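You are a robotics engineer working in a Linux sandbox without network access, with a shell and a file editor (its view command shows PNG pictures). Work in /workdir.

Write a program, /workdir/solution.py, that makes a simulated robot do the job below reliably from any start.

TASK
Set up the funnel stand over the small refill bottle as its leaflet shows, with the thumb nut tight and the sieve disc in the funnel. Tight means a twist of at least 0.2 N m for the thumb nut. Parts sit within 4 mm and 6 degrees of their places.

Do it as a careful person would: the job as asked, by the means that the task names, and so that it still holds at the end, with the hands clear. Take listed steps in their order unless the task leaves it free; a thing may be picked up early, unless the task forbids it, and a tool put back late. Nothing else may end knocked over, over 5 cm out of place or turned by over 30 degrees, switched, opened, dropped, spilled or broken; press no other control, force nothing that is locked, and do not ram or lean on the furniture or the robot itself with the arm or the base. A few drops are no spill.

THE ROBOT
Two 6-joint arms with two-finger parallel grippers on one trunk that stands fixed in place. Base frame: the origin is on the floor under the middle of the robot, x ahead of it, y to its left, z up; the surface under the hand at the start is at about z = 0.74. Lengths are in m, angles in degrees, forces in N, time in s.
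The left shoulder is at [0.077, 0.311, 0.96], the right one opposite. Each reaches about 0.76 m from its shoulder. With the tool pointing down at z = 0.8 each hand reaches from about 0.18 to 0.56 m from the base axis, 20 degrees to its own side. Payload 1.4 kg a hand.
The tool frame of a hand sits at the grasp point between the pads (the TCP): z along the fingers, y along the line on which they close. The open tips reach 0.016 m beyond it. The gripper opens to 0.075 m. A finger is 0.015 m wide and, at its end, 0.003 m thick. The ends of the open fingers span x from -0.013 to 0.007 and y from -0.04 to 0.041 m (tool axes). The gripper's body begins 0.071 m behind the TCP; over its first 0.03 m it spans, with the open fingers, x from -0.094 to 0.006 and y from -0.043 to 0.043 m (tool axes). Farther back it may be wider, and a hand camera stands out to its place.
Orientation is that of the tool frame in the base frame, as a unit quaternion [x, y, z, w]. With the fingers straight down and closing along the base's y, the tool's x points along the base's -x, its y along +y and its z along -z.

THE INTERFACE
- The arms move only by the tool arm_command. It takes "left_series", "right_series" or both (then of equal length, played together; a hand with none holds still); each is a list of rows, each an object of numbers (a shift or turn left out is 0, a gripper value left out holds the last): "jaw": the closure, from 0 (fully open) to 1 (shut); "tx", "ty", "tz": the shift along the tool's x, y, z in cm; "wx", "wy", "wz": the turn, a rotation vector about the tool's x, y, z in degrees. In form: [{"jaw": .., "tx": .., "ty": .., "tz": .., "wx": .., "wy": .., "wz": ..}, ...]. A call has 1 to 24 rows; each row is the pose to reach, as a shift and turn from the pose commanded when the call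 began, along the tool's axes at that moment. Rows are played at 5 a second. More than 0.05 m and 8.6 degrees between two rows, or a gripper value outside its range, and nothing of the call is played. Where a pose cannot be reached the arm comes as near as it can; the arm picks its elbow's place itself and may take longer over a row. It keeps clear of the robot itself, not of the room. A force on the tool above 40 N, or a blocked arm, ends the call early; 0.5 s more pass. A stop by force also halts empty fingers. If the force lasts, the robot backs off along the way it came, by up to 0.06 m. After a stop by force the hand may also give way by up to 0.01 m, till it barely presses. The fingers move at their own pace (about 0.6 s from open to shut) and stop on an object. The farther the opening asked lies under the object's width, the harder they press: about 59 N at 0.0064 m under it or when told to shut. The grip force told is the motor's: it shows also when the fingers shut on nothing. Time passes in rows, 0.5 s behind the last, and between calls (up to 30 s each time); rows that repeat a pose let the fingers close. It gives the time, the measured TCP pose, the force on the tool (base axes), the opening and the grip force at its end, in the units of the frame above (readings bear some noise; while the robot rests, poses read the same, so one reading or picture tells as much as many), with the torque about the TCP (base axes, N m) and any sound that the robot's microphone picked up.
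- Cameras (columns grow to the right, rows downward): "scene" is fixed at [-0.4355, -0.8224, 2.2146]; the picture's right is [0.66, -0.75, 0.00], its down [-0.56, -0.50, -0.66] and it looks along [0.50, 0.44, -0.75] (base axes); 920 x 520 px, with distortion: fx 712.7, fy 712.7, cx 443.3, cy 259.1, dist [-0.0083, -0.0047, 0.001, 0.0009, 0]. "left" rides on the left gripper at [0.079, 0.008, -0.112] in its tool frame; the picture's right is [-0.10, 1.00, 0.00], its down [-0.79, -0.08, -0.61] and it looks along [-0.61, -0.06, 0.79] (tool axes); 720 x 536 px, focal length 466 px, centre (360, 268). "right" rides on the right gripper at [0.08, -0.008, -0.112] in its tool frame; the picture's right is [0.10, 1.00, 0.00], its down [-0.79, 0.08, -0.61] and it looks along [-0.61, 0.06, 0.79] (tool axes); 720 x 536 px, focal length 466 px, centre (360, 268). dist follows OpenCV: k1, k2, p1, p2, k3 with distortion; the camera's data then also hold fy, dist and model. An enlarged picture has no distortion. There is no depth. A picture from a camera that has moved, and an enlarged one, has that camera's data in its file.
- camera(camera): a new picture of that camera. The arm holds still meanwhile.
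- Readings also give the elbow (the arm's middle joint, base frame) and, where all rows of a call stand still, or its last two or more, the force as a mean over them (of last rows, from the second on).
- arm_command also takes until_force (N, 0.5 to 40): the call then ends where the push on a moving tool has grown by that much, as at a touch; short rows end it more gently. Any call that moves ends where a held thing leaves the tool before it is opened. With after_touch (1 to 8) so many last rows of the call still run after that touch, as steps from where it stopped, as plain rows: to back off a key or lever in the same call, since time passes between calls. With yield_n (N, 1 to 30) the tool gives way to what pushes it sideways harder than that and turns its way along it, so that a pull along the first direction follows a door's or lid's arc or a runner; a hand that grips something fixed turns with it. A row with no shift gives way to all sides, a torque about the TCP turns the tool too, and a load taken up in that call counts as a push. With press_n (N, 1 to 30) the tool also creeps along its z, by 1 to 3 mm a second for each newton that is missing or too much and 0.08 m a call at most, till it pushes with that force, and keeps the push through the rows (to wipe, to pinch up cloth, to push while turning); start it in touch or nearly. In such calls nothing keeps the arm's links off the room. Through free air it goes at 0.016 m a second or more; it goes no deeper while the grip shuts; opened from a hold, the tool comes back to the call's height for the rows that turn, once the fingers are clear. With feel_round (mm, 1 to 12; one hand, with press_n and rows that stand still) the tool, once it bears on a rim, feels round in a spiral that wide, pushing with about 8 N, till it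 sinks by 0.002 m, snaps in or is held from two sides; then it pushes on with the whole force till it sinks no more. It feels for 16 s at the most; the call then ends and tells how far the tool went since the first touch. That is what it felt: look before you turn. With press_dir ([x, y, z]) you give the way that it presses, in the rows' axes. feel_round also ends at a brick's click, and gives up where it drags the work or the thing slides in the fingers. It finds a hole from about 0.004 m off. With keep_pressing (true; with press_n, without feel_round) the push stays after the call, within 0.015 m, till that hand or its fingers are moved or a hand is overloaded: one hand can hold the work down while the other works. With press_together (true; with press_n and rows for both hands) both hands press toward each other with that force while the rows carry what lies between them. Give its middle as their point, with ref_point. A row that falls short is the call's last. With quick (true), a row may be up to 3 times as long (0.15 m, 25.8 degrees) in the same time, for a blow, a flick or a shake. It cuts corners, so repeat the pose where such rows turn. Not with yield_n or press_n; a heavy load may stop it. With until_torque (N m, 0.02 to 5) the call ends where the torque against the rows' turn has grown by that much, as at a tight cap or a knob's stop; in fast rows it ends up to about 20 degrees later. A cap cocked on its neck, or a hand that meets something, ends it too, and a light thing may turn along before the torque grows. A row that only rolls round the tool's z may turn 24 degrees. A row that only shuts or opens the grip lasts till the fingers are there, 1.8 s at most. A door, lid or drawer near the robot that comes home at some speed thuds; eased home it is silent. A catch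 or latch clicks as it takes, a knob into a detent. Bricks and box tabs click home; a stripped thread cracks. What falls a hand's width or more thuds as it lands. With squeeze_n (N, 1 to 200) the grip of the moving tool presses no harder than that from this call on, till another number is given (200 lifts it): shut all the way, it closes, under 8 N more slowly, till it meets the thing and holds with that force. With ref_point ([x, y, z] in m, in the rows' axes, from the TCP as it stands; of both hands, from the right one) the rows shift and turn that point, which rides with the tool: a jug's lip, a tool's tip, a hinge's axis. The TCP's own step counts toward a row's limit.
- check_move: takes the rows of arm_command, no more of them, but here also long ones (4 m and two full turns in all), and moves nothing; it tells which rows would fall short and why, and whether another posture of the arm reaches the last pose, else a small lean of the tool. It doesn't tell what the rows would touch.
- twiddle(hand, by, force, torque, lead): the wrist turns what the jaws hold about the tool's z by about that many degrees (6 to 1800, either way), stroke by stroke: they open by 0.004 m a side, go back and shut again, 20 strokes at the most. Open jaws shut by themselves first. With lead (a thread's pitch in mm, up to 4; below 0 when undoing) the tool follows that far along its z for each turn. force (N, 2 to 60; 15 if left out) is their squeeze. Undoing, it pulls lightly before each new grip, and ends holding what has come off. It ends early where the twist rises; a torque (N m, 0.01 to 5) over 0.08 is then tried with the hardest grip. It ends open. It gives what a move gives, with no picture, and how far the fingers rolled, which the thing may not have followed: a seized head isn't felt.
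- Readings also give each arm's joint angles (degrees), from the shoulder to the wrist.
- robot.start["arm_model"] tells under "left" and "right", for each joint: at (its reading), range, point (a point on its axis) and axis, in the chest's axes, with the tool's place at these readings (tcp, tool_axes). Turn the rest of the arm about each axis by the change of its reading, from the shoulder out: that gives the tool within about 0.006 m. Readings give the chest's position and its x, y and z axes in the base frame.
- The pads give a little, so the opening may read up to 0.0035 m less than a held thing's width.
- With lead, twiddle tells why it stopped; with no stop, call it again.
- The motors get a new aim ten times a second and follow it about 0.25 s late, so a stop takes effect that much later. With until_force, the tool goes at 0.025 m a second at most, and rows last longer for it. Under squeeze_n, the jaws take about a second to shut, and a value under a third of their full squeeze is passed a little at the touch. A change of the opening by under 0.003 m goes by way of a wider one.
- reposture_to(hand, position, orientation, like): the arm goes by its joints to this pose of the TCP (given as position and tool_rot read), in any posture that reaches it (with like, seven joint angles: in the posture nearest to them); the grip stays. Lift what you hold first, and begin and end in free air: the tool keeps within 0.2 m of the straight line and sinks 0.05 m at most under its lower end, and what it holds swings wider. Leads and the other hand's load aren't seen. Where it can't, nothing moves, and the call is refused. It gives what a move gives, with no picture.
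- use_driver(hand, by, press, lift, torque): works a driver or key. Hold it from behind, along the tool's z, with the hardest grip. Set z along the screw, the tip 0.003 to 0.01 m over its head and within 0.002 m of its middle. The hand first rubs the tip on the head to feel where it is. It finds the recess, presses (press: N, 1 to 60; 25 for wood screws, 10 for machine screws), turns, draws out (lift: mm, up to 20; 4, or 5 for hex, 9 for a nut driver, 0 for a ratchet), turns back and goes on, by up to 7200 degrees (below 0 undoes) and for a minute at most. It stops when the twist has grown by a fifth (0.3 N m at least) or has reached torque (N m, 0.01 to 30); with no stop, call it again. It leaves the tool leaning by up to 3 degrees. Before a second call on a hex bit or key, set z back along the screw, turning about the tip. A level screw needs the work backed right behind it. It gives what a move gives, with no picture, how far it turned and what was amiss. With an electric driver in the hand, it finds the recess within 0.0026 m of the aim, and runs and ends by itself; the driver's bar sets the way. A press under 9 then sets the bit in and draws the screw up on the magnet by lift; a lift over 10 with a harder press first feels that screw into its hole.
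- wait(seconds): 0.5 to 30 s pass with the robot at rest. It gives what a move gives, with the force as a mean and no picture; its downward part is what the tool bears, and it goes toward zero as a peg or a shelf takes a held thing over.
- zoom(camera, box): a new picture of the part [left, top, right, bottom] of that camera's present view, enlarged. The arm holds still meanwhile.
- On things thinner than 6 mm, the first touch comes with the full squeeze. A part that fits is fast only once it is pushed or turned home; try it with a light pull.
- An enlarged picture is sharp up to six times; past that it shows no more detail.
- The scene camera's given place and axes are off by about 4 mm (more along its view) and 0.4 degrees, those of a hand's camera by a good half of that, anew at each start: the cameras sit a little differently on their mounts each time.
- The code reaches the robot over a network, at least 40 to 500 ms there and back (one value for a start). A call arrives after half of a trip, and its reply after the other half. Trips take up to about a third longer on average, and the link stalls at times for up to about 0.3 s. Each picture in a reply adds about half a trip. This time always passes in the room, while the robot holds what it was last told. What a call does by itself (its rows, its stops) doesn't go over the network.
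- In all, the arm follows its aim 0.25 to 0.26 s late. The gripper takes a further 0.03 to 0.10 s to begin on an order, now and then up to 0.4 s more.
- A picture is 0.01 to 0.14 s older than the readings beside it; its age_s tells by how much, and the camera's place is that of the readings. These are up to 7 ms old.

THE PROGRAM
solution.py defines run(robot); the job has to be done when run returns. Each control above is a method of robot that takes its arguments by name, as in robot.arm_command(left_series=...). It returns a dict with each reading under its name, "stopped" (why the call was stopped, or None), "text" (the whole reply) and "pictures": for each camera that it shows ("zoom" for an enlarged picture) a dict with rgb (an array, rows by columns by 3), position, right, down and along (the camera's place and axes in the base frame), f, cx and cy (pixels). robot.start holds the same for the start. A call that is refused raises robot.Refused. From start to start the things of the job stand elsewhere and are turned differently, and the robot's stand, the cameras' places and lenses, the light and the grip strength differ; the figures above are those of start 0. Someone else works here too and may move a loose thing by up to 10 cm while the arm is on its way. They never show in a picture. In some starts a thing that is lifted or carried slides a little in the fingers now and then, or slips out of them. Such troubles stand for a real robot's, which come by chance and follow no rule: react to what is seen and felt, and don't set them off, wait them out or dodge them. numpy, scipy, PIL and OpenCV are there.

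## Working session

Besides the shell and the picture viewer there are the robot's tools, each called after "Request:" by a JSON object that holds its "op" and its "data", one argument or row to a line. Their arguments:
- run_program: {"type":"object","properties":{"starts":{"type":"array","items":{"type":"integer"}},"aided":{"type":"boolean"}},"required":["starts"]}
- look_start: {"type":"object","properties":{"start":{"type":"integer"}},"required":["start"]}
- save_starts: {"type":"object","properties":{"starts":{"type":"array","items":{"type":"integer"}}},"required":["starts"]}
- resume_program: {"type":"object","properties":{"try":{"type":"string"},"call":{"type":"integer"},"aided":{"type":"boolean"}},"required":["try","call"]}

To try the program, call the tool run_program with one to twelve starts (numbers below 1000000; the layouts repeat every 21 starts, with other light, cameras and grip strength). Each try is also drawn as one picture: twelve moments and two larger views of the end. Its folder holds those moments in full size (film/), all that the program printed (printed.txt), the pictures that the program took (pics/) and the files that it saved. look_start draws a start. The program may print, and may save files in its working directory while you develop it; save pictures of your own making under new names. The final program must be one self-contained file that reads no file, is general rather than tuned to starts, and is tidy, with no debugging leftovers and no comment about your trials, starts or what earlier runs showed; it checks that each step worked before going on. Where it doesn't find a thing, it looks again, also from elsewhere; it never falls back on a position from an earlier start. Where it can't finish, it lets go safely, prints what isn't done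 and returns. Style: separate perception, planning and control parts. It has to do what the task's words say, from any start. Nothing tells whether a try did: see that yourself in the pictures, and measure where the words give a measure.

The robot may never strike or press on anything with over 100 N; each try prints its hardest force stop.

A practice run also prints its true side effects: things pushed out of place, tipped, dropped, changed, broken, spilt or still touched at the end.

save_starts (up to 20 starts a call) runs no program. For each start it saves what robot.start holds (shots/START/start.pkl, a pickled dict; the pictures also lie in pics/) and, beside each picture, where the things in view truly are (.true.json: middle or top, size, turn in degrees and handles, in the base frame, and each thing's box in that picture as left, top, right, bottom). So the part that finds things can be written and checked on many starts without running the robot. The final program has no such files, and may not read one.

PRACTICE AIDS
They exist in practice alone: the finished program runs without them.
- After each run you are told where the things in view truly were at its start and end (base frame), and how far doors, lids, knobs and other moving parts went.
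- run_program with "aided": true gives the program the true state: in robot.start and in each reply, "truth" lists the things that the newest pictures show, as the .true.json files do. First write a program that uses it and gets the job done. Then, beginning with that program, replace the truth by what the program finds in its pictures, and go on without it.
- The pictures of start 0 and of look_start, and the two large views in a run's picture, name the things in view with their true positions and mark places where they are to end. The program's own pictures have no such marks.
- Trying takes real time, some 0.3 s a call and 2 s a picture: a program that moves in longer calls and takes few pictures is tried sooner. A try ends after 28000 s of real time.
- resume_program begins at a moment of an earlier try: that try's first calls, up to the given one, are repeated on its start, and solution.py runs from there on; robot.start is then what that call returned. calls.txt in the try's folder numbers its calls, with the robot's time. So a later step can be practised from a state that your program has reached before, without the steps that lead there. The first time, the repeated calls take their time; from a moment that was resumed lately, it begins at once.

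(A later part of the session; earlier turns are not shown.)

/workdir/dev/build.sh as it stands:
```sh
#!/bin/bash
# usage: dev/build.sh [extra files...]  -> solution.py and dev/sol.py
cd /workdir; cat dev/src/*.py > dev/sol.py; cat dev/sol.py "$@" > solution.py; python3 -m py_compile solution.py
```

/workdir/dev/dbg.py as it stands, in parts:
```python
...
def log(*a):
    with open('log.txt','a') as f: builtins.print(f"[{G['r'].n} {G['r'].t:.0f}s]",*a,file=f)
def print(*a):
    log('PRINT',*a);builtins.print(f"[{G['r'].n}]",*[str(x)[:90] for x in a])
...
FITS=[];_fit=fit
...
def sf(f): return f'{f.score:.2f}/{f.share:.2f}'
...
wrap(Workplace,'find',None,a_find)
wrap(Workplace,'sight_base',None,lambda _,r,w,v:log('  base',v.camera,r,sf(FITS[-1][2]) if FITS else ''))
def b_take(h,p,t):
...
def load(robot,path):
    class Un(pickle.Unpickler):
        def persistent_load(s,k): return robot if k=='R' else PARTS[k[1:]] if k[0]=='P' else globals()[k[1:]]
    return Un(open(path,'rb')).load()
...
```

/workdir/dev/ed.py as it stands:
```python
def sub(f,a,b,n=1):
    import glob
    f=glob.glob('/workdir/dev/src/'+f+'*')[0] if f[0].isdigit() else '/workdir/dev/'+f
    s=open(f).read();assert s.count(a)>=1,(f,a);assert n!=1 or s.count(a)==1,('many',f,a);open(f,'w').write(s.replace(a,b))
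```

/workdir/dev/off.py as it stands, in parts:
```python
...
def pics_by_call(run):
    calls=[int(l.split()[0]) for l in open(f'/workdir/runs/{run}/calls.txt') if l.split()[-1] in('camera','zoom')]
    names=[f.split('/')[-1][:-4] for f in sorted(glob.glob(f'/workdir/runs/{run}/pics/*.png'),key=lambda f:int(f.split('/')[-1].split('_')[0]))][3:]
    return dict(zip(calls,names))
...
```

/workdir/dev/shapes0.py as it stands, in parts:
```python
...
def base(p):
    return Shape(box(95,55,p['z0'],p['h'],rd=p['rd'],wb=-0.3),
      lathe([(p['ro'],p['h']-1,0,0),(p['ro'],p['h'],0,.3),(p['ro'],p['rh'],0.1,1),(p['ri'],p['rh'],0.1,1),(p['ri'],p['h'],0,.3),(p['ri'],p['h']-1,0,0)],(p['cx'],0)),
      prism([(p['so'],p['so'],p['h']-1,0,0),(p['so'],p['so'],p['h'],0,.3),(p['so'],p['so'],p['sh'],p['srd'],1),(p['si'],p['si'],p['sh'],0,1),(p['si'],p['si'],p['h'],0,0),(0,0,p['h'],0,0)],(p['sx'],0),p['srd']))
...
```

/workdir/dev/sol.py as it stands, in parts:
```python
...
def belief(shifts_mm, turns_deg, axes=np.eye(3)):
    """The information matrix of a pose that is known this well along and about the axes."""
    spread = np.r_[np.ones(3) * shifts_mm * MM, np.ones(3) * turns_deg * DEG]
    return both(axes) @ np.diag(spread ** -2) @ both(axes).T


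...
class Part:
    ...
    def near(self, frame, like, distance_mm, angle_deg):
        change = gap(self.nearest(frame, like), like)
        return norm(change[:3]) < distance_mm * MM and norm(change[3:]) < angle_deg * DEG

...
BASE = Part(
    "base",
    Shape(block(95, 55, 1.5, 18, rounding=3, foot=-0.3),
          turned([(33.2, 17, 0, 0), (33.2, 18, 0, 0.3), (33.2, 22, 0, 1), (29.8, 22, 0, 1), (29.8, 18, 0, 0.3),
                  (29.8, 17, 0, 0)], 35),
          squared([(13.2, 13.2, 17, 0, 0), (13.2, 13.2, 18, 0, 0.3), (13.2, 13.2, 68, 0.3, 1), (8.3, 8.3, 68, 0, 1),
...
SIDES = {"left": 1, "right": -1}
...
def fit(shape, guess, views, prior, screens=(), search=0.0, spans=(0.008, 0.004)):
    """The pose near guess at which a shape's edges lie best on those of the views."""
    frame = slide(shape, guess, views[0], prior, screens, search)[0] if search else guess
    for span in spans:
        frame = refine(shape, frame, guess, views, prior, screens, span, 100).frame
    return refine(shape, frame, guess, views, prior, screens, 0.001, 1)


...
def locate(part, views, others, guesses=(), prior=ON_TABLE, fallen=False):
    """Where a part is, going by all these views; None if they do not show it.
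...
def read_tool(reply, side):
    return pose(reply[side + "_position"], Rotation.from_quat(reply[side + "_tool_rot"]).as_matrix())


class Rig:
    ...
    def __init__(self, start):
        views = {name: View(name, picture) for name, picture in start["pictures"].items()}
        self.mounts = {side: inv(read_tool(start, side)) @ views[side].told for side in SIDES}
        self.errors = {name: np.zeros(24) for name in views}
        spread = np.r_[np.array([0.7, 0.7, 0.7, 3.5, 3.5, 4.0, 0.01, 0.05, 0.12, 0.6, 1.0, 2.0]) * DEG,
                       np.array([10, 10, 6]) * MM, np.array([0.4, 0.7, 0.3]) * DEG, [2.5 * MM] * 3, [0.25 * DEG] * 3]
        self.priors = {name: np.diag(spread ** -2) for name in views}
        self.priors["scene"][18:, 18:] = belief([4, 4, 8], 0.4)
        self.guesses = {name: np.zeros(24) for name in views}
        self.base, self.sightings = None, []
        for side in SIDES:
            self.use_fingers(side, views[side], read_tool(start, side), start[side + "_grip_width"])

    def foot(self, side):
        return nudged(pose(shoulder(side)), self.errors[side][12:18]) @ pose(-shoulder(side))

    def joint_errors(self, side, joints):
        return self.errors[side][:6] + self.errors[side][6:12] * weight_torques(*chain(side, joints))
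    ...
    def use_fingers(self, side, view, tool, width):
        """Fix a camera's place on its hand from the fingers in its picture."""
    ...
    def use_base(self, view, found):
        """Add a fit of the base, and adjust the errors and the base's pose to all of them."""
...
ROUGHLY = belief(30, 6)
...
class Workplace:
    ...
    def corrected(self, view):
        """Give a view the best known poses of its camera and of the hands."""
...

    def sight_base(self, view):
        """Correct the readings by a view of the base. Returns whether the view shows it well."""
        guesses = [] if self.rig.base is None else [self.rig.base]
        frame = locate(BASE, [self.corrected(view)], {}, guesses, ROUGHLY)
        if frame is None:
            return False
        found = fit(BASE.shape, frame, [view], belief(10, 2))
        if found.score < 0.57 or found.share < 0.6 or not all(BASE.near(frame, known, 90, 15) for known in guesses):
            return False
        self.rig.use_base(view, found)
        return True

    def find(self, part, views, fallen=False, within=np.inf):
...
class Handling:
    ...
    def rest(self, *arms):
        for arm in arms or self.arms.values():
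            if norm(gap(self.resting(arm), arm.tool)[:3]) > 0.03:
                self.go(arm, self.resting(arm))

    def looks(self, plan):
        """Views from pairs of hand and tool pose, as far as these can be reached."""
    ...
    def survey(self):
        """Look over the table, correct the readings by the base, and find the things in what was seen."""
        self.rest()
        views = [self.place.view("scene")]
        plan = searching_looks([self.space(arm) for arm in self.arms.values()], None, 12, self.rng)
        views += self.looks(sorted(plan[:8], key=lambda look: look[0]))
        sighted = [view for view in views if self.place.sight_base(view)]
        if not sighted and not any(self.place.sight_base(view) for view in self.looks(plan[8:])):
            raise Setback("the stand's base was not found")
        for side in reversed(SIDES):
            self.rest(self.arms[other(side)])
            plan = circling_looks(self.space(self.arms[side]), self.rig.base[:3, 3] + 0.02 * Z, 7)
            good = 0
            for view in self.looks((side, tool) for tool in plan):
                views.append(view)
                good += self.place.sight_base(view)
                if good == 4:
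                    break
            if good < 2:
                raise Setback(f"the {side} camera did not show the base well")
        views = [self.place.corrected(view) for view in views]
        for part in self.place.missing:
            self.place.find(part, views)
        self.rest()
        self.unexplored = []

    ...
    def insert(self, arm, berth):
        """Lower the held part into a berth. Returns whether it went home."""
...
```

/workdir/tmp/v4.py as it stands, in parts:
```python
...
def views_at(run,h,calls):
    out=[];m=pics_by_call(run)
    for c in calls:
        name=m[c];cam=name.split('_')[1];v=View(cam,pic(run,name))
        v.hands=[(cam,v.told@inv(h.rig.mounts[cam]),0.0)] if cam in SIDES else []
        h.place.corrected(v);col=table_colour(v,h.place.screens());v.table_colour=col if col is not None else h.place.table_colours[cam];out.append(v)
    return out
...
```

```bash
cd /workdir; cat shots/17/pics/*.true.json | python -c "
import sys,re,json
s=sys.stdin.read()
for m in set(re.findall(r'\{\"name\": \"[^\"]*(?:base|stand)[^\"]*\"[^}]*\}',s)): print(m[:200])
"; ls shots/17/pics; sed -n 1,295p dev/src/20_parts.py
```

```text
000_left.json
000_left.png
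000_left.true.json
000_right.json
000_right.png
000_right.true.json
000_scene.json
000_scene.png
000_scene.true.json


# ======================================================================================
# The kit (sizes in mm, each part's frame at the middle of its foot)
# ======================================================================================

@dataclass(frozen=True)
class Grip:
    """A place where the pads can take a part."""
    point: tuple            # between the pads, in the part's frame
    width: float
    opening: float
    depth: float = 11       # how far that point lies beyond the TCP
    yaws: tuple = (0,)      # directions across the closing line, degrees
    cost: float = 0

    def fits(self, opening):
        """Whether shut fingers that read this opening, in metres, hold it."""
        return -5 < opening / MM - self.width < 2


@dataclass(eq=False)
class Part:
    name: str
    shape: Shape
    bulk: list              # rounded prisms: x, bottom, top, half length, half width, corner radius
    colour: tuple           # ranges of red to green, blue to green and brightness: logarithms, the table is 0
    shade: tuple = None     # likewise, for sides that mirror their surroundings
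    patch: Shape = None     # what has that colour, if not all of it
    order: int = 1          # it looks alike after a turn by 360 / order degrees; 0 if it is round
    rests: tuple = ((0, 0),)    # ways to lie on the table: tilt about y in degrees, height of its frame
    layovers: tuple = ((0, 0),)     # ways to put it down there
    grips: tuple = ()
    squeeze: float = 200
    reversible: bool = False    # it looks much the same end over end

    @property
    def girth(self):
        return max(half_x for _, _, _, half_x, _, _ in self.bulk) * MM

    def twins(self, count=24):
        count = self.order or count
        return spin(np.arange(count) * 2 * np.pi / count)

    def nearest(self, frame, like):
        """The pose that looks like frame and is turned most as like is."""
        between = frame[:3, :3].T @ like[:3, :3]
        angle = np.arctan2(between[1, 0] - between[0, 1], between[0, 0] + between[1, 1])
        if self.order:
            angle = np.round(angle * self.order / 2 / np.pi) * 2 * np.pi / self.order
        return frame @ spin(angle)

    def near(self, frame, like, distance_mm, angle_deg):
        change = gap(self.nearest(frame, like), like)
        return norm(change[:3]) < distance_mm * MM and norm(change[3:]) < angle_deg * DEG

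    def lying(self, rest, step):
        """Its distinct poses in one way of resting, in turns of step, with its coloured middle over the origin."""
        tilt, height = rest
        frame = pose([0, 0, TABLE + height * MM], turn(tilt * DEG * Y))
        frame[:2, 3] -= carry(frame, (self.patch or self.shape).middle)[:2]
        period = 2 * np.pi if tilt % 180 else 2 * np.pi / self.order if self.order else step
        return spin(np.arange(0, period - step / 2, step)) @ frame


def drum(radius, bottom, top, x=0):
    return x, bottom, top, radius, radius, radius


def brick(half_x, half_y, bottom, top, x=0):
    return x, bottom, top, half_x, half_y, 0


BLUE = (-0.6, -0.09), (0.18, 0.7), (-2.5, -0.3)
PALE = (-0.12, -0.005), (0.045, 0.22), (-0.9, 0.5)

BASE = Part(
    "base",
    Shape(block(95, 55, 1.5, 18, rounding=3, foot=-0.3),
          turned([(33.2, 17, 0, 0), (33.2, 18, 0, 0.3), (33.2, 22, 0, 1), (29.8, 22, 0, 1), (29.8, 18, 0, 0.3),
                  (29.8, 17, 0, 0)], 35),
          squared([(13.2, 13.2, 17, 0, 0), (13.2, 13.2, 18, 0, 0.3), (13.2, 13.2, 68, 0.3, 1), (8.3, 8.3, 68, 0, 1),
                   (8.3, 8.3, 18, 0, 0), (0, 0, 18, 0, 0)], -60, 0.3)),
    [brick(95, 55, 0, 18), drum(33.2, 18, 22, 35), brick(13.2, 13.2, 18, 68, -60)], BLUE)

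PLAN_VIEW = block(34.5, 60, -1, 0.2, 50, y=-102)
LEAFLET = Part(
    "leaflet", Shape(block(150.5, 210.5, -2, 0, 154.5, foot=0), PLAN_VIEW),
    [brick(153, 212, -60, 0, 153)], BLUE, patch=Shape(PLAN_VIEW), rests=((-61.3, 0),))

HOLDER = Part(
    "holder",
    Shape(block(85, 40, 0, 14, rounding=2, foot=-0.3),
          squared([(17, 17, 13, 0, 0), (17, 17, 14, 0, 0.5), (17, 17, 40, 0.5, 1), (9.3, 9.3, 40, 0, 0.5),
                   (9.3, 9.3, 14, 0, 0), (0, 0, 14, 0, 0)], 50, 0.5),
          turned([(30, 13, 0, 0), (30, 14, 0, 1), (30, 80, 0.5, 1), (25, 80, 0.5, 1), (25, 15, 0, 0),
                  (0, 15, 0, 0)], -40)),
    [brick(85, 40, 0, 14), brick(17, 17, 14, 40, 50), drum(30, 14, 80, -40)],
    ((0.09, 0.32), (-0.36, -0.06), (-2.5, -0.3)),
    patch=Shape(block(47, 40, 7, 14, 38), block(38, 5, 7, 14, -47, y=35), block(38, 5, 7, 14, -47, y=-35)))

CUP = Part(
    "drip cup",
    Shape(turned([(0, 0, 0, 0), (29, 0, 1, -0.4), (29, 18, 0.4, 1), (25.8, 18, 0.4, 1), (25.8, 3, 0, 0.5),
                  (0, 3, 0, 0)])),
    [drum(29, 0, 18)], PALE,
    order=0, rests=((0, 0), (180, 18), (90, 29)), layovers=((0, 0), (90, 29)),
    grips=(Grip((0, 0, 14.5), 58, 75), Grip((0, 0, 5), 58, 75, cost=1)), squeeze=40, reversible=True)

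BOTTLE = Part(
    "bottle",
    Shape(turned([(0, 0, 0, 0), (25, 0, 3, -0.4), (25, 28.8, 0, 1.5), (25, 35.3, 0, 1.5), (25, 63.4, 0, 1.5),
                  (25, 69.9, 0, 1.5), (25, 85.2, 0, 0), (12.4, 106, 0, 0), (12.4, 125, 0.3, 0.6), (11.2, 125, 0, 0),
                  (11.2, 100, 0, 0), (0, 100, 0, 0)])),
    [drum(25, 0, 90), drum(20, 90, 102), drum(12.5, 102, 125)], ((-0.7, -0.1), (-0.5, 0.04), (-2, -0.3)),
    patch=Shape(*(turned([(25, z, 0, 0), (25, z + 6.5, 0, 0)]) for z in (28.8, 63.4))),
    order=0, rests=((0, 0), (90, 25)), layovers=((0, 0), (90, 25)),
    grips=(Grip((0, 0, 72), 50, 75, 4), Grip((0, 0, 116), 25, 55, 8, cost=0.6)), squeeze=40)

POST = Part(
    "post",
    Shape(block(8, 8, 0, 162, rounding=0.4), block(4.9, 4.9, 161, 173.5, rounding=1),
          turned([(3, 172, 0, 0), (3, 190, 1.5, 0), (0, 190, 0, 0)], sides=16)),
    [brick(8, 8, 0, 162), brick(5, 5, 162, 190)], PALE, ((-0.1, 0.09), (-0.07, 0.16), (-1, -0.12)),
    order=4, rests=((90, 8),), layovers=((90, 8),), reversible=True,
    grips=(Grip((0, 0, 120), 16, 46, 4), Grip((0, 0, 145), 16, 46, 4, cost=0.3), Grip((0, 0, 120), 16, 46, 13, cost=1),
           Grip((0, 0, 85), 16, 36, 11, cost=1.2), Grip((0, 0, 45), 16, 36, 11, cost=2)))

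RING_ARM = Part(
    "ring arm",
    Shape(squared([(5.5, 5.5, 1, 0, 0), (5.5, 5.5, 0, 0, 0.5), (13, 13, 0, 0.5, -0.5), (13, 13, 12, 0.5, 1),
                   (5.5, 5.5, 12, 0, 1), (5.5, 5.5, 1, 0, 0)], rounding=0.5),
          block(27, 7.8, 0, 12, 37, 0.5, -0.5),
          turned([(25.4, 1, 0, 0), (25.4, 0, 0, -0.7), (34, 0, 0.5, -0.5), (34, 12, 0.5, 1), (25.4, 12, 0.5, 1),
                  (25.4, 1, 0, 0)], 95)),
    [brick(13, 13, 0, 12), brick(27, 7.8, 0, 12, 37), drum(34, 0, 12, 95)], ((-0.12, 0.08), (-0.05, 0.24), (-3, -0.6)),
    grips=(Grip((44, 0, 10), 15.6, 40, yaws=(0, 180)), Grip((33, 0, 11), 15.6, 40, yaws=(0, 180), cost=0.4),
           Grip((95, 0, 11), 68, 75, yaws=(0, 25, 50, 130, 155, 180, 205, 230, 310, 335), cost=1)))

NUT = Part(
    "thumb nut",
    Shape(turned([(3.25, 1, 0, 0), (3.25, 0, 0, 1), (8, 0, 0, 1), (8, 4, 0, 1), (13.3, 4, 0, 0.7), (13.3, 14, 0, 1),
                  (3.25, 14, 0, 1), (3.25, 1, 0, 0)], sides=24)),
    [drum(13.3, 0, 14)], ((-0.06, 0.33), (-1.6, -0.38), (-2.5, 0.3)),
    order=0, rests=((0, 0), (180, 14), (90, 13.3)), layovers=((0, 0), (90, 13.3)),
    grips=(Grip((0, 0, 12), 26.6, 48), Grip((0, 0, 6), 26.6, 48, 13, cost=1)), reversible=True)

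FUNNEL = Part(
    "funnel",
    Shape(turned([(0, 0, 0, 0), (4.9, 0, 0.5, -0.5), (6.4, 30, 0, 0), (24, 62.5, 0, 0), (29, 62.5, 0.5, -1),
                  (29, 79, 0.4, 1), (26.3, 79, 0.4, 1), (26.3, 64.5, 0, 0.3), (21.4, 64.5, 0, 0.6), (21.4, 62.5, 0, 0),
                  (3, 32, 0, 0), (0, 32, 0, 0)])),
    [drum(6.4, 0, 33), drum(13, 33, 44), drum(21, 44, 58), drum(29, 58, 79)], ((0.34, 1.5), (-2, -0.08), (-2.5, 0)),
    order=0, rests=((0, 0), (180, 79), (69, 4.6)), layovers=((69, 4.6), (90, 29), (103, 46)),
    grips=(Grip((0, 0, 73), 58, 75), Grip((0, 0, 67), 58, 75, cost=1)), squeeze=40)

SIEVE = Part(
    "sieve disc",
    Shape(turned([(0, 0, 0, 0), (25, 0, 0.8, -0.4), (25, 3.8, 0.8, 1), (22.1, 3.8, 0, 1), (6, 3.8, 0, 0.3),
                  (6, 30, 2, 0), (0, 30, 0, 0)])),
    [drum(25, 0, 4), drum(6, 4, 30)], PALE,
    order=0, rests=((0, 0), (126, 22.5)), layovers=((0, 0), (60, 22.5), (126, 22.5)),
    grips=(Grip((0, 0, 24), 12, 36), Grip((0, 0, 2), 50, 75, 7, cost=1)), squeeze=40)


@dataclass(frozen=True)
class Seat:
    """A part's place in or on another one."""
    receiver: Part
    x: float                # in the frame of the base or the holder
    z: float
    entry: float            # how far over its place the part comes into the receiver
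    narrows: float          # from what height on it may touch
    limits: tuple = (5, 4)  # a part that is seen farther off than this (mm, degrees) is not home
    stroke: float = 0       # how many degrees it is turned there, either way
    spare: float = 20       # the gap that is kept over the receiver; a long part may slide down in the fingers


# The leaflet's steps, in their order.
STAND_SEATS = {
    CUP: Seat(BASE, 35, 18, 4, 4, (3, 2.5)),
    BOTTLE: Seat(CUP, 35, 21, 15, 15, spare=30),
    POST: Seat(BASE, -60, 18, 50, 50, spare=42),
    RING_ARM: Seat(POST, -60, 180, 28, 28, (7.5, 10)),
    NUT: Seat(POST, -60, 192, 16, 16, (7, 5), 40),
    FUNNEL: Seat(RING_ARM, 34.2, 129.5, 62.5, 16.5),    # these two make up for the post's lean, within their play
    SIEVE: Seat(FUNNEL, 33.6, 194, 14.5, 14.5, (7, 6)),
}
HOLDER_SEATS = {POST: Seat(HOLDER, 50, 14, 26, 26), FUNNEL: Seat(HOLDER, -40, 17.5, 62.5, 12)}
THINGS = (BASE, LEAFLET, HOLDER, POST, BOTTLE, FUNNEL, RING_ARM, NUT, CUP, SIEVE)


@dataclass(eq=False)
class Berth:
    """A pose in which a part may be left: on a seat, or else on the table."""
    frame: np.ndarray
    seat: Seat = Seat(None, 0, 0, 0, 0)

    @property
    def hover(self):
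        """The height from which the part is lowered, and to which it is lifted out."""
        return max(self.seat.entry + self.seat.spare, 30) * MM


# ======================================================================================
# The robot's build
# ======================================================================================

SIDES = {"left": 1, "right": -1}
OPEN = 0.075
UPPER_ARM, FOREARM, WRIST_LINK, ELBOW_KINK = 0.264, 0.2522, 0.074, 13.76 * DEG
WRIST = np.array([-0.044, 0, -0.1663])
LOWEST_JOINTS = np.array([-145, -88, 20, -88, -88, -118]) * DEG
HIGHEST_JOINTS = np.array([145, 118, 175, 88, 88, 118]) * DEG
STEADY_ELBOW = 48 * DEG     # a straighter arm holds its height badly
STIFFNESS = np.array([80, 80, 80, 10, 10, 10])      # N m per radian
FRICTION = np.array([0.12, 0.36, 0.28, 0.26, 0.16, 0.15]) * DEG     # how far a moving joint trails its aim
PLATFORM = 130, 440, 790, 860, 30   # under the shoulders: half length, half width, bottom, top, x
PLATFORM_SHAPE = Shape(block(*PLATFORM))


def other(side):
    return "right" if side == "left" else "left"


def shoulder(side):
    return np.array([0.06, 0.3 * SIDES[side], 0.96])


def joints_for(side, tool):
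    """Joint angles for one or many tool poses; out of reach, the arm is stretched toward them."""
    wrist = carry(tool, WRIST) - shoulder(side)
    swing = np.arctan2(wrist[..., 1], wrist[..., 0])
    out, across, _ = np.moveaxis(turn(np.multiply.outer(swing, Z)), -1, 0)
    tool_x, tool_z = tool[..., :3, 0], tool[..., :3, 2]
    aside = np.clip(dot(tool_z, across), -1, 1)
    link = unit(tool_z - aside[..., None] * across)
    inward = np.cross(across, link)
    roll = np.arctan2(dot(np.cross(inward, tool_x), tool_z), dot(inward, tool_x))
    end = wrist - WRIST_LINK * link
    reach, rise = dot(end, out) - 0.02, end[..., 2]
    bend = np.arccos(np.clip((reach ** 2 + rise ** 2 - UPPER_ARM ** 2 - FOREARM ** 2) / (2 * UPPER_ARM * FOREARM), -1, 1))
    lift = np.arctan2(reach, rise) - np.arctan2(FOREARM * np.sin(bend), UPPER_ARM + FOREARM * np.cos(bend))
    pitch = np.arctan2(dot(link, out), link[..., 2]) % (2 * np.pi) - lift - bend - ELBOW_KINK
    return np.stack([swing, lift, bend + ELBOW_KINK, pitch, np.arcsin(aside), roll], -1)


def chain(side, joints):
    """A point on each joint's axis, the axes and the tool's pose, for one or many postures."""
    _, lift, elbow, pitch, aside, roll = np.moveaxis(joints[..., None], -2, 0)
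    out, across, up = np.moveaxis(turn(np.multiply.outer(joints[..., 0], Z)), -1, 0)
    upper, fore, link = (np.sin(a) * out + np.cos(a) * up for a in (lift, lift + elbow - ELBOW_KINK, lift + elbow + pitch))
    steps = [0 * out, 0.02 * out, UPPER_ARM * upper, FOREARM * fore, WRIST_LINK * link, 0 * out]
    points = shoulder(side) + np.cumsum(np.stack(steps, -2), -2)
    outward = np.cross(link, across)
    tool_z = np.cos(aside) * link + np.sin(aside) * across
    tool_x = -np.cos(roll) * outward - np.sin(roll) * np.cross(tool_z, outward)
    rotation = np.stack([tool_x, np.cross(tool_z, tool_x), tool_z], -1)
    axes = np.stack([up, across, across, across, outward, tool_z], -2)
    return points, axes, pose(points[..., 5, :] - rotation @ WRIST, rotation)


def weight_torques(points, axes, tool):
    """About what the arm's own weight puts on each joint."""
    centres = (points[..., 1:5, :] + points[..., 2:, :]) / 2
    centres = np.concatenate([centres, carry(tool, [[-0.04, 0, -0.09]])], -2)
    borne = np.triu(np.ones((6, 5)), -1) * [1, 1, 0.4, 0.35, 0.6] * 9.81
    return dot(axes, np.cross(Z, borne @ centres - borne.sum(1)[:, None] * points))


def joint_margin(joints):
    return np.minimum(joints - LOWEST_JOINTS, HIGHEST_JOINTS - joints).min(-1)


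def finger_edges(width):
    edge = np.array([[8.7, 18, -44.2], [8.5, 6.2, -15.6], [6.5, 2.6, 14], [6.5, 0, 14], [-5.1, 0, 14],
                     [-21.8, 0, -7.2], [-38.3, 0, -34.2]]) + Y * width / MM / 2
    return Lines(edge, edge * [1, -1, 1])


def limb_shape(start, end):
    """A link of the arm, and its pose."""
    length = norm(end - start) / MM
    return Shape(turned([(0, -35, 0, 0), (42, -35, 0, 0), (42, length + 35, 0, 0), (0, length + 35, 0, 0)], sides=6)), along(start, end)


def hand_shape(width):
    """The hand, a little too large, for telling what it hides."""
    surfaces = [block(52, 75, -105, -61, -44), block(34, 34, -205, -105, -44)]
    for sign in (1, -1):
        rings = np.array([[[8, -1, z], [8, thick, z], [back, thick, z], [back, -1, z]] if thick else [[0, 0, z]] * 4
                          for thick, z, back in ((0, -66, 0), (25, -66, -62), (25, -55, -54), (8, -15, -29),
                                                 (3, 15, -7), (0, 15, 0))]) * MM + Y * width / 2
        surfaces.append((rings[:, ::sign] * [1, sign, 1], [(0, 0)] * 6, (0, 0)))
    return Shape(*surfaces)
```

```bash
cd /workdir; cat dev/src/30_vision.py; cat tmp/v4.py
```

```text
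# ======================================================================================
# Perception: pictures, and fitting shapes to their edges
# ======================================================================================

def camera_frame(picture):
    axes = np.c_[picture["right"], picture["down"], picture["along"]]
    return pose(picture["position"], Rotation.from_matrix(axes).as_matrix())


class View:
    """A picture with the best guess of where it was taken, and of what is in the way in it."""

    def __init__(self, camera, picture):
        self.camera = camera
        self.told = self.frame = camera_frame(picture)
        self.focal = np.array([picture["f"], picture.get("fy", picture["f"])])
        self.centre = np.array([picture["cx"], picture["cy"]]) - 0.5
        self.rgb = np.asarray(picture["rgb"], np.uint8)
        if picture.get("dist") is not None:
            lens = np.r_[np.c_[np.diag(self.focal), self.centre], [Z]]
            self.rgb = cv2.undistort(self.rgb, lens, np.array(picture["dist"], float))
        self.soft = cv2.GaussianBlur(self.rgb.astype(np.float32) + 12, (0, 0), 0.8)
        self.size = np.array(self.rgb.shape[1::-1])
        self.hands, self.screens, self.table_colour = [], [], None

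    @property
    def eye(self):
        return self.frame[:3, 3]

    def pixels(self, points):
        local = (np.asarray(points) - self.eye) @ self.frame[:3, :3]
        return local[..., :2] / np.maximum(local[..., 2:], 1e-4) * self.focal + self.centre

    def scale(self, point):
        """Pixels per metre at a point."""
        return self.focal[0] / max(0.03, (point - self.eye) @ self.frame[:3, 2])

    def at_height(self, pixels, height):
        flat = (np.asarray(pixels, float) - self.centre) / self.focal
        rays = np.concatenate([flat, np.ones_like(flat[..., :1])], -1) @ self.frame[:3, :3].T
        return self.eye + rays * ((height - self.eye[2]) / np.minimum(rays[..., 2:], -1e-6))

    def shows(self, points, screens=()):
        pixels = self.pixels(points)
        shown = ((pixels > 3) & (pixels < self.size - 4)).all(1)
        for shape, frame in [*self.screens, *screens]:
            back = inv(frame)
            shown[shown] = ~shape.hides(carry(back, self.eye), carry(back, points[shown]))
        return shown


class Outline:
    """Where a shape's edges are expected in a view."""

    def __init__(self, shape, frame, view, screens, spacing=7):
        step = max(spacing / view.scale(carry(frame, shape.middle)), 1.0 * MM)
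        points, along, weights = shape.contour(carry(inv(frame), view.eye), step)
        points, along = carry(frame, points), along @ frame[:3, :3].T
        shown = view.shows(points, screens)
        self.view, self.points, self.weights = view, points[shown], weights[shown]
        self.share = self.weights.sum() / max(weights.sum(), 1e-9)
        self.pixels = view.pixels(self.points)
        self.tangents = unit(view.pixels(self.points + along[shown] * 1e-4) - self.pixels)
        self.normals = self.tangents @ [[0, 1], [-1, 0]]
        local = (self.points - view.eye) @ view.frame[:3, :3]
        across = self.normals * view.focal / local[:, 2:]
        push = np.c_[across, -dot(across, local[:, :2]) / local[:, 2]] @ view.frame[:3, :3].T
        self.slopes = np.c_[push, np.cross(self.points - frame[:3, 3], push)]

    def edges_near(self, reach):
        """For each point and whole offset across the outline: place and strength of the next edge."""
        steps = np.arange(-reach - 2, reach + 3)[:, None]
        strip = sum(sample(self.view.soft, (self.pixels + side * self.tangents)[:, None] + steps * self.normals[:, None])
                    for side in (-2, 0, 2))
        slope = (strip[:, 2:] - strip[:, :-2]) / 2
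        steep, plain = norm(slope, axis=2), contrast(slope / strip[:, 1:-1])[:, 1:-1]
        before, here, after = steep[:, :-2], steep[:, 1:-1], steep[:, 2:]
        peak = (here >= before) & (here > after) & (plain > 0.006)
        peak &= here > 0.3 * cv2.dilate(here, np.ones((1, 7), np.uint8))
        offsets = np.arange(-reach, reach + 1)
        place = offsets + np.clip(0.5 * (before - after) / np.minimum(before - 2 * here + after, -1e-9), -0.5, 0.5)
        strength = peak * plain ** 2 / (plain ** 2 + 0.018 ** 2)
        best = (strength[:, None] / (1 + (offsets[:, None] - offsets) ** 2 / 6)).argmax(2)
        return np.take_along_axis(place, best, 1), np.take_along_axis(strength, best, 1)

    def best_shift(self, reach):
        """The shift in pixels that lays the outline on most edges, and how well it lies there."""
        coarse = max(1, reach // 12)
        low = np.maximum(self.pixels.min(0) - reach - 4 * coarse, 0).astype(int)
        high = (self.pixels.max(0) + reach + 4 * coarse).astype(int)
        patch = cv2.GaussianBlur(np.log(self.view.soft[low[1]:high[1], low[0]:high[0]]), (0, 0), 0.5 * coarse)
        patch = patch[::coarse, ::coarse]
        steps = np.arange(-(reach // coarse), reach // coarse + 1)
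        shifts = np.stack(np.meshgrid(steps, steps), -1).reshape(-1, 2)
        places = (self.pixels - low)[:, None] / coarse + shifts
        dx, dy = (sample(cv2.Sobel(patch, cv2.CV_32F, i, 1 - i, scale=1 / 8), places) for i in (1, 0))
        nx, ny = self.normals.T.astype(np.float32)[:, :, None, None]
        across, along = contrast(dx * nx + dy * ny), contrast(dx * ny - dy * nx)
        support = self.weights @ (np.maximum(across - 1.5 * along, 0) / (across + 0.04)) / self.weights.sum()
        return shifts[support.argmax()] * coarse, support.max()


def sample(image, places):
    return cv2.remap(image, places.astype(np.float32), None, cv2.INTER_LINEAR, borderMode=cv2.BORDER_REPLICATE)


def contrast(slope):
    """The size of a relative change of colour; hue counts more than brightness."""
    grey = slope.mean(-1, keepdims=True)
    return np.sqrt(grey[..., 0] ** 2 + 3 * ((slope - grey) ** 2).sum(-1))


@dataclass
class Fit:
    frame: np.ndarray
    information: np.ndarray
    score: float = 0.0      # share of the outline in sight that lies on edges
    share: float = 0.0      # share of the outline that is in sight
    length: float = 0.0     # how many points of it are in sight

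    @property
    def evidence(self):
        """How much the fit speaks for its pose; below 0, it speaks against it."""
        return self.length * (self.score - 0.45)


def slide(shape, frame, view, prior, screens, distance):
    """Shift a pose so that its outline falls on the best edges within a distance."""
    outline = Outline(shape, frame, view, screens, 10)
    if len(outline.weights) < 8:
        return frame, 0.0
    shift, support = outline.best_shift(int(distance * view.scale(carry(frame, shape.middle))) + 2)
    weighted = outline.slopes.T * outline.weights / outline.weights.sum() * 10
    return nudged(frame, np.linalg.solve(weighted @ outline.slopes + prior, weighted @ outline.normals @ shift)), support


def refine(shape, frame, guess, views, prior, screens, span, tries):
    """One round of fitting, from many starts within span of frame at once."""
    outlines = [outline for outline in (Outline(shape, frame, view, screens) for view in views) if len(outline.weights)]
    if not outlines:
        return Fit(frame, np.zeros((6, 6)))
    reach = int(np.clip(max(span * o.view.scale(o.points.mean(0)) for o in outlines), 3, 30)) + 2
    place, strength = map(np.concatenate, zip(*(o.edges_near(reach) for o in outlines)))
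    slopes, weights = np.vstack([o.slopes for o in outlines]), np.concatenate([o.weights for o in outlines])
    pull, rows = gap(guess, frame), np.arange(len(weights))
    spread = np.linalg.cholesky(inv(slopes.T @ slopes / len(rows) / (0.3 * reach) ** 2 + prior))
    changes = np.random.default_rng(0).normal(size=(tries, 6)) @ spread.T
    changes[0] = 0
    products = (slopes[:, :, None] * slopes[:, None]).reshape(-1, 36)
    for tolerance in (4, 3, 2.5, 2, 1.5, 1.2, 1.2):
        moved = changes @ slopes.T
        column = np.clip(np.round(moved).astype(int) + reach, 0, 2 * reach)
        found, firm = place[rows, column], weights * strength[rows, column]
        trust = firm / (1 + ((found - moved) / tolerance) ** 2) ** 2 / 4
        information = (trust @ products).reshape(-1, 6, 6)
        changes = np.linalg.solve(information + prior, ((trust * found) @ slopes + prior @ pull)[..., None])[..., 0]
    scores = dot(firm, np.exp(-0.5 * (found - changes @ slopes.T) ** 2)) / weights.sum()
    best = (scores - 0.004 * dot((changes - pull) @ prior, changes - pull)).argmax()
    return Fit(nudged(frame, changes[best]), information[best], scores[best], max(o.share for o in outlines), weights.sum())


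def fit(shape, guess, views, prior, screens=(), search=0.0, spans=(0.008, 0.004)):
    """The pose near guess at which a shape's edges lie best on those of the views."""
    frame = slide(shape, guess, views[0], prior, screens, search)[0] if search else guess
    for span in spans:
        frame = refine(shape, frame, guess, views, prior, screens, span, 100).frame
    return refine(shape, frame, guess, views, prior, screens, 0.001, 1)


def trust(part, view, found):
    """What a fit tells, allowing for flaws of the shape; distance along the line of sight is least sure."""
    sight = carry(found.frame, part.shape.middle) - view.eye
    across = unit(np.cross(view.frame[:3, 1], sight))
    axes = np.c_[across, np.cross(unit(sight), across), unit(sight)]
    flaw = 0.25 * MM / part.girth
    information = loosened(found.information, belief([0.2, 0.2, flaw * norm(sight) / MM], flaw / DEG, axes))
    if not part.order:
        axis = np.r_[0, 0, 0, found.frame[:3, 2]]
        information = loosened(information, 1e12 * (np.eye(6) - np.outer(axis, axis)) + np.eye(6))
    return information


def astray(view, frame):
    """How well a view's own place is known, as it matters to a thing at this pose."""
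    return belief(8 * norm(frame[:3, 3] - view.eye) * (2 if view.camera == "scene" else 1), 0.5)


def discord(part, guess, prior, sightings):
    """How badly a guess agrees with sightings, which are pairs of pose and information."""
    misses = [(gap(part.nearest(frame, guess), guess), information) for frame, information in sightings]
    return sum(miss @ loosened(information, prior) @ miss for miss, information in misses) / max(1, len(misses))


def fused(part, guess, prior, sightings):
    """The pose that agrees best with a guess and sightings, and its information. A guess that is far off counts less."""
    total = prior / (1 + (discord(part, guess, prior, sightings) / 20) ** 2) + sum(weight for _, weight in sightings)
    pull = sum((weight @ gap(part.nearest(frame, guess), guess) for frame, weight in sightings), np.zeros(6))
    return nudged(guess, np.linalg.solve(total, pull)), total


def agreeing(part, guess, prior, sightings):
    """The sightings without those that contradict the rest; a fit may have caught on the wrong edges."""
    def cost(chosen):
        frame = fused(part, guess, prior, chosen)[0]
        misses = [(gap(part.nearest(seen, frame), frame), weight) for seen, weight in [*chosen, (guess, prior)]]
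        return sum(miss @ weight @ miss for miss, weight in misses) + 25 * (len(sightings) - len(chosen))

    return min((chosen for count in range(len(sightings) + 1) for chosen in itertools.combinations(sightings, count)), key=cost)
import sys;sys.path.insert(0,'/workdir/dev')
from off import *
def views_at(run,h,calls):
    out=[];m=pics_by_call(run)
    for c in calls:
        name=m[c];cam=name.split('_')[1];v=View(cam,pic(run,name))
        v.hands=[(cam,v.told@inv(h.rig.mounts[cam]),0.0)] if cam in SIDES else []
        h.place.corrected(v);col=table_colour(v,h.place.screens());v.table_colour=col if col is not None else h.place.table_colours[cam];out.append(v)
    return out
if __name__=='__main__':
  for run,job in(('033_start9','job69'),('033_start1','job79')):
    h,_=load(f'{run}/{job}.pkl');m=pics_by_call(run);calls=[c for c in m if c>int(job[3:])][:7];vs=views_at(run,h,calls);print(calls,[v.camera for v in vs])
    others=h.place.others(CUP);ims=[]
    for n in range(2,7):
      for fallen in(0,1):
        t=time.time();f=locate(CUP,vs[:n],others,[b.frame for b in h.place.berths(CUP)],fallen=fallen)
        print(n,fallen,None if f is None else ((carry(f,CUP.shape.middle)*1e3).round(),round(angle_between(f[:3,2],Z)/DEG)),round(time.time()-t,1))
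```

```bash
cd /workdir; cat > tmp/b1.py <<'E'
import sys;sys.path.insert(0,'/workdir/tmp')
from v4 import *
run='036_start101'
h,v=load(run+'/job0.pkl')
m=pics_by_call(run);calls=[c for c in m if c<=50]
for vw,c in zip(views_at(run,h,calls),calls):
    f=locate(BASE,[vw],{},[],ROUGHLY)
    if f is None: print(c,vw.camera,None);continue
    g=fit(BASE.shape,f,[vw],belief(10,2));B=g.frame
    print(c,vw.camera,(B[:3,3]*1e3).round(),round(np.degrees(np.arctan2(B[1,0],B[0,0]))),'%.2f %.2f ev %.0f'%(g.score,g.share,g.evidence))
E
python tmp/b1.py
```

```text
5 scene None
7 left None
9 left None
12 left [491. -55. 758.] -88 0.72 0.91 ev 58
14 left None
18 right [472. -20. 747.] -90 0.74 1.00 ev 66
20 right None
23 right None
27 right None
30 right [485. -52. 754.] -90 0.70 0.99 ev 51
33 right [465. -20. 748.] -90 0.75 0.82 ev 59
36 right [475. -26. 746.] -90 0.79 0.98 ev 87
39 right None
42 right [462. -20. 752.] -89 0.74 1.00 ev 67
46 right [485. -52. 748.] -90 0.77 0.84 ev 61
50 right [479. -32. 758.] -89 0.77 0.95 ev 73
```

```bash
cd /workdir; cp -r dev/src tmp/src_036; cat > tmp/e.py <<'E'
import sys;sys.path.insert(0,'/workdir/dev')
from ed import sub
sub('40','''    def sight_base(self, view):
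        """Correct the readings by a view of the base. Returns whether the view shows it well."""
        guesses = [] if self.rig.base is None else [self.rig.base]
        frame = locate(BASE, [self.corrected(view)], {}, guesses, ROUGHLY)
        if frame is None:
            return False
        found = fit(BASE.shape, frame, [view], belief(10, 2))
        if found.score < 0.57 or found.share < 0.6 or not all(BASE.near(frame, known, 90, 15) for known in guesses):
            return False
        self.rig.use_base(view, found)
        return True
''','''    def sight_base(self, *views):
        """Correct the readings by views of the base, the clearest first. Returns how many of them show it well."""
        rig, fits, before = self.rig, {}, len(self.rig.sightings)
        for view in views:
            frame = locate(BASE, [self.corrected(view)], {}, [] if rig.base is None else [rig.base], ROUGHLY)
            if frame is not None:
                fits[view] = fit(BASE.shape, frame, [view], belief(10, 2))
        for view, found in sorted(fits.items(), key=lambda item: -item[1].evidence):
            if found.score > 0.57 and found.share > 0.6 and (rig.base is None or BASE.near(found.frame, rig.base, 90, 15)):
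                rig.use_base(view, found)
        return len(rig.sightings) - before
''')
sub('35','''        self.base, self.sightings = None, []
        for side in SIDES:
            self.use_fingers(side, views[side], read_tool(start, side), start[side + "_grip_width"])
''','''        self.base, self.sightings = None, []
        for side in SIDES:
            self.use_fingers(side, views[side], read_tool(start, side), start[side + "_grip_width"])

    def forget_base(self):
        self.base, self.sightings = None, []
        self.errors = {name: guess.copy() for name, guess in self.guesses.items()}
''')
sub('70','''        self.rest()
        views = [self.place.view("scene")]
        plan = searching''','''        self.rig.forget_base()
        self.rest()
        views = [self.place.view("scene")]
        plan = searching''')
sub('70','''        sighted = [view for view in views if self.place.sight_base(view)]
        if not sighted and not any(self.place.sight_base(view) for view in self.looks(plan[8:])):
''','''        if not self.place.sight_base(*views) and not any(map(self.place.sight_base, self.looks(plan[8:]))):
''')
sub('dbg.py',"lambda _,r,w,v:log('  base',v.camera,r,sf(FITS[-1][2]) if FITS else '')","lambda _,r,w,*v:log('  base',[x.camera for x in v],r,sf(FITS[-1][2]) if FITS else '',None if w.rig.base is None else (w.rig.base[:3,3]*1e3).round())")
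E
python tmp/e.py; dev/build.sh dev/dbg.py; cat dev/lg.sh; dev/lg.sh '036_start100' 100 175 | cut -c1-230
```

```text
#!/bin/bash
# lg.sh RUNGLOB from to [exclude-regex] : part of a log
for f in /workdir/runs/$1/log.txt; do echo "== $f"; awk -F'[][ ]' -v a=${2:-0} -v b=${3:-99999} '$2>=a && $2<=b' $f | grep -v "${4:-^$}" | sed 's/  */ /g' | cut -c1-${W:-170} | head -${N:-60}; done
== /workdir/runs/036_start100/log.txt
[104 301s] load |78 65 64 |78 65 64 |50 53 54 |50 53 54 |50 53 55 [ 0.4 -1.3 -0.1 -0.4 0.1 0.2] w 46.2 d14
[104 301s] left 0.79/0.31 0.79/0.71 [-1.1 -2. -1.7 0. -0. 0. ] d15
[104 301s] right 0.69/0.92 0.66/0.54 [-4.3 0.7 1.9 -1.3 -0.3 0. ] d16
[104 301s] scene 0.78/0.67 0.63/0.63 [-5.1 -2.5 3.9 -1.2 -0.2 -0. ] d17
[104 301s] gauge bottle [-5.3 -1.9 3. -0.6 -0.3 -0. ] sd 0.5 T:[0.518, 0.061, 0.87] y157.0 t0
[109 311s] descended [-1.4 -0.9 -0.8 -0.2 -0. 0. ] lead [ 1.1 0.8 0.6 -0. -0.1 0.2]
[110 314s] MOVED cup [0.52, 0.066, 0.767] -> [0.522, 0.066, 0.77] tilt 6 yaw -157.0 -157.0
[110 314s] carry 10 [ 2.6 -0.8 11. -0.3 -0.5 -0. ] M -0.05 w 46.2 
[111 317s] MOVED cup [0.522, 0.066, 0.77] -> [0.523, 0.066, 0.773] tilt 13 yaw -157.0 -158.0
[111 317s] carry 10 [ 4.3 -0.6 10.1 -0.4 -0.9 -0. ] M 0.03 w 46.1 
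[112 322s] MOVED cup [0.523, 0.066, 0.773] -> [0.521, 0.065, 0.767] tilt 1 yaw -158.0 -157.0
[112 322s] carry 20 [-0.2 -1. 11.8 -0.3 -0.2 -0. ] M -0.03 w 46.1 
[113 327s] carry 20 [ 2.5 0. 12.4 -0.2 -0.2 0. ] M 0.09 w 46.1 
[114 332s] carry 20 [-0.2 0.2 12.3 -0. -0.2 -0. ] M -0.07 w 46.1 
[115 337s] carry 20 [-0.6 3.1 5.7 0.3 0.4 -0. ] M -0.02 w 46.1 
[116 340s] carry 10 [0.2 1. 0.9 0.1 0.1 0. ] M -0.01 w 46.1 
[116 340s] insert True
[122 344s] left 0.76/0.54 0.78/0.95 [ 2.1 -0.7 1.2 0.1 -1.8 0. ] d18
[122 344s] right 0.66/0.55 0.64/0.72 [ 1.4 1.2 1.5 1.9 -1.3 0. ] d19
[122 344s] scene 0.73/0.44 0.81/0.79 [ 0.2 -1.6 1.9 -1.4 0.1 -0. ] d20
[122 344s] gauge bottle [ 0.4 -0.8 2. 0.2 -0.8 -0. ] sd 0.4 T:[0.522, 0.064, 0.823] y154.0 t0
[122 344s] MOVE cpu 52
[122 344s] TAKE post left 1 lean 23 cost 0.3 -> base
[127 362s] examine post 0.87/0.79 0.87/0.78 0.73/0.76 ('at', [483.0, 374.0, 756.0], 'tilt', 1, 'd', [-0.9, -1.5, 0.7, 0.0, 0.0, 0.4]) T:[0.49, 0.365, 0.849] y-119.0 t0 d2
[129 364s] examine post 0.88/0.80 0.88/0.80 0.72/0.78 ('at', [483.0, 374.0, 756.0], 'tilt', 1, 'd', [-0.6, 0.0, -0.1, 0.1, -0.0, 0.2]) T:[0.49, 0.365, 0.849] y-119.0 t0 d
[132 370s] grip w 15.7 miss [-0.7 0.9 -0.1] shift [-0.2 -0.5 -1.1 -0.1 0.3 -0.4]
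[134 371s] load |79 |79 |88 |90 [12.5 -0.4 25.7 -0. -1.4 0. ] w 8.9 d23
[136 373s] load |82 |83 [ 1. 0.2 2.3 -0. 0.2 0.1] w 8.9 d24
[136 373s] PRINT Setback: the post cannot be put there as it is held.
[136 373s] MOVE cpu 53
[142 387s] load |83 87 79 |83 81 79 [ 0.8 0.1 1.9 -0. 0.2 0.1] w 8.9 d25
[142 387s] left 0.90/0.42 0.79/0.63 [ 1.9 -0.9 -6.2 -0. 0.6 -0.2] d26
[142 387s] right 0.68/0.92 0.87/0.39 [ 2.3 -1.1 -7.5 -0.2 0.3 -0.5] d27
[142 387s] scene 0.78/0.79 0.80/0.64 [ 3.6 2.4 -3.1 0.3 0.5 -0.7] d28
[142 387s] gauge post [ 2.8 -0.9 -7.1 -0.1 0.4 -0.4] sd 0.7 T:[0.492, 0.37, 0.885] y-119.0 t1
[147 396s] descended [-0.4 1. 0.9 0.1 0.1 0.1] lead [ 2.5 0. 3.9 -0. -1.1 0. ]
[148 398s] carry 5 [-2.7 -1.7 24.9 -7. 7. 0.1] M 0.01 w 8.9 
[149 400s] carry 8 [ 3.2 4.4 22.8 -6.6 7. 0.3] M 0.00 w 8.9 
[150 404s] carry 11 [ 2.9 3.9 17.3 0.5 -0.2 0.1] M 0.00 w 8.9 
[151 406s] carry 10 [ 0.1 1.6 1.5 0.1 0.1 -0. ] M -0.02 w 8.9 
[152 410s] carry 10 [ 0.6 1.8 0.1 0.1 -0.1 -0.1] M 0.02 w 8.9 
[152 410s] insert True
[156 414s] examine post 0.82/0.60 0.83/0.60 0.65/0.59 ('at', [484.0, 373.0, 756.0], 'tilt', 1, 'd', [0.3, -0.1, 0.1, 0.0, 0.1, -0.2]) T:[0.49, 0.365, 0.849] y-119.0 t0 d2
[156 414s] MOVE cpu 54
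[156 414s] TAKE post left 1 lean 23 cost 0.3 -> base
[160 428s] examine post 0.87/0.78 0.88/0.77 0.73/0.75 ('at', [483.0, 374.0, 756.0], 'tilt', 1, 'd', [-0.4, 0.1, 0.1, -0.0, 0.0, -0.1]) T:[0.49, 0.365, 0.849] y-119.0 t0 d
[162 431s] examine post 0.88/0.81 0.88/0.80 0.72/0.79 ('at', [482.0, 375.0, 756.0], 'tilt', 1, 'd', [-1.2, 1.1, 0.1, -0.1, 0.1, 0.2]) T:[0.49, 0.365, 0.849] y-119.0 t0 d3
[165 436s] grip w 15.5 miss [-0.1 0.4 -0.2] shift [ 0.1 0.2 -1.1 -0.1 -0. -0.3]
[167 438s] load |83 |82 |71 |62 [ 0.3 -0.3 -0.6 -0.1 0.2 -0. ] w 15.5 d32
[173 450s] load |84 82 83 |83 82 83 |77 81 83 |63 56 63 [-1. 0.9 0.3 0. -0.3 0.2] w 15.5 d33
[173 450s] left 0.99/0.04 0.84/0.72 [-0.9 0.3 -0.5 0.2 -0.2 -0.1] d34
[173 450s] right 0.74/0.25 0.82/0.36 [-0.5 1.6 -2.8 -0.2 0.4 -0. ] d35
[173 450s] scene 0.70/0.70 0.82/0.51 [-1.7 1.7 0. -0.7 0. -0.1] d36
[173 450s] gauge post [-0.6 0.3 -1.9 -0.2 0.3 -0.1] sd 0.8 T:[0.52, 0.162, 0.943] y180.0 t1
```

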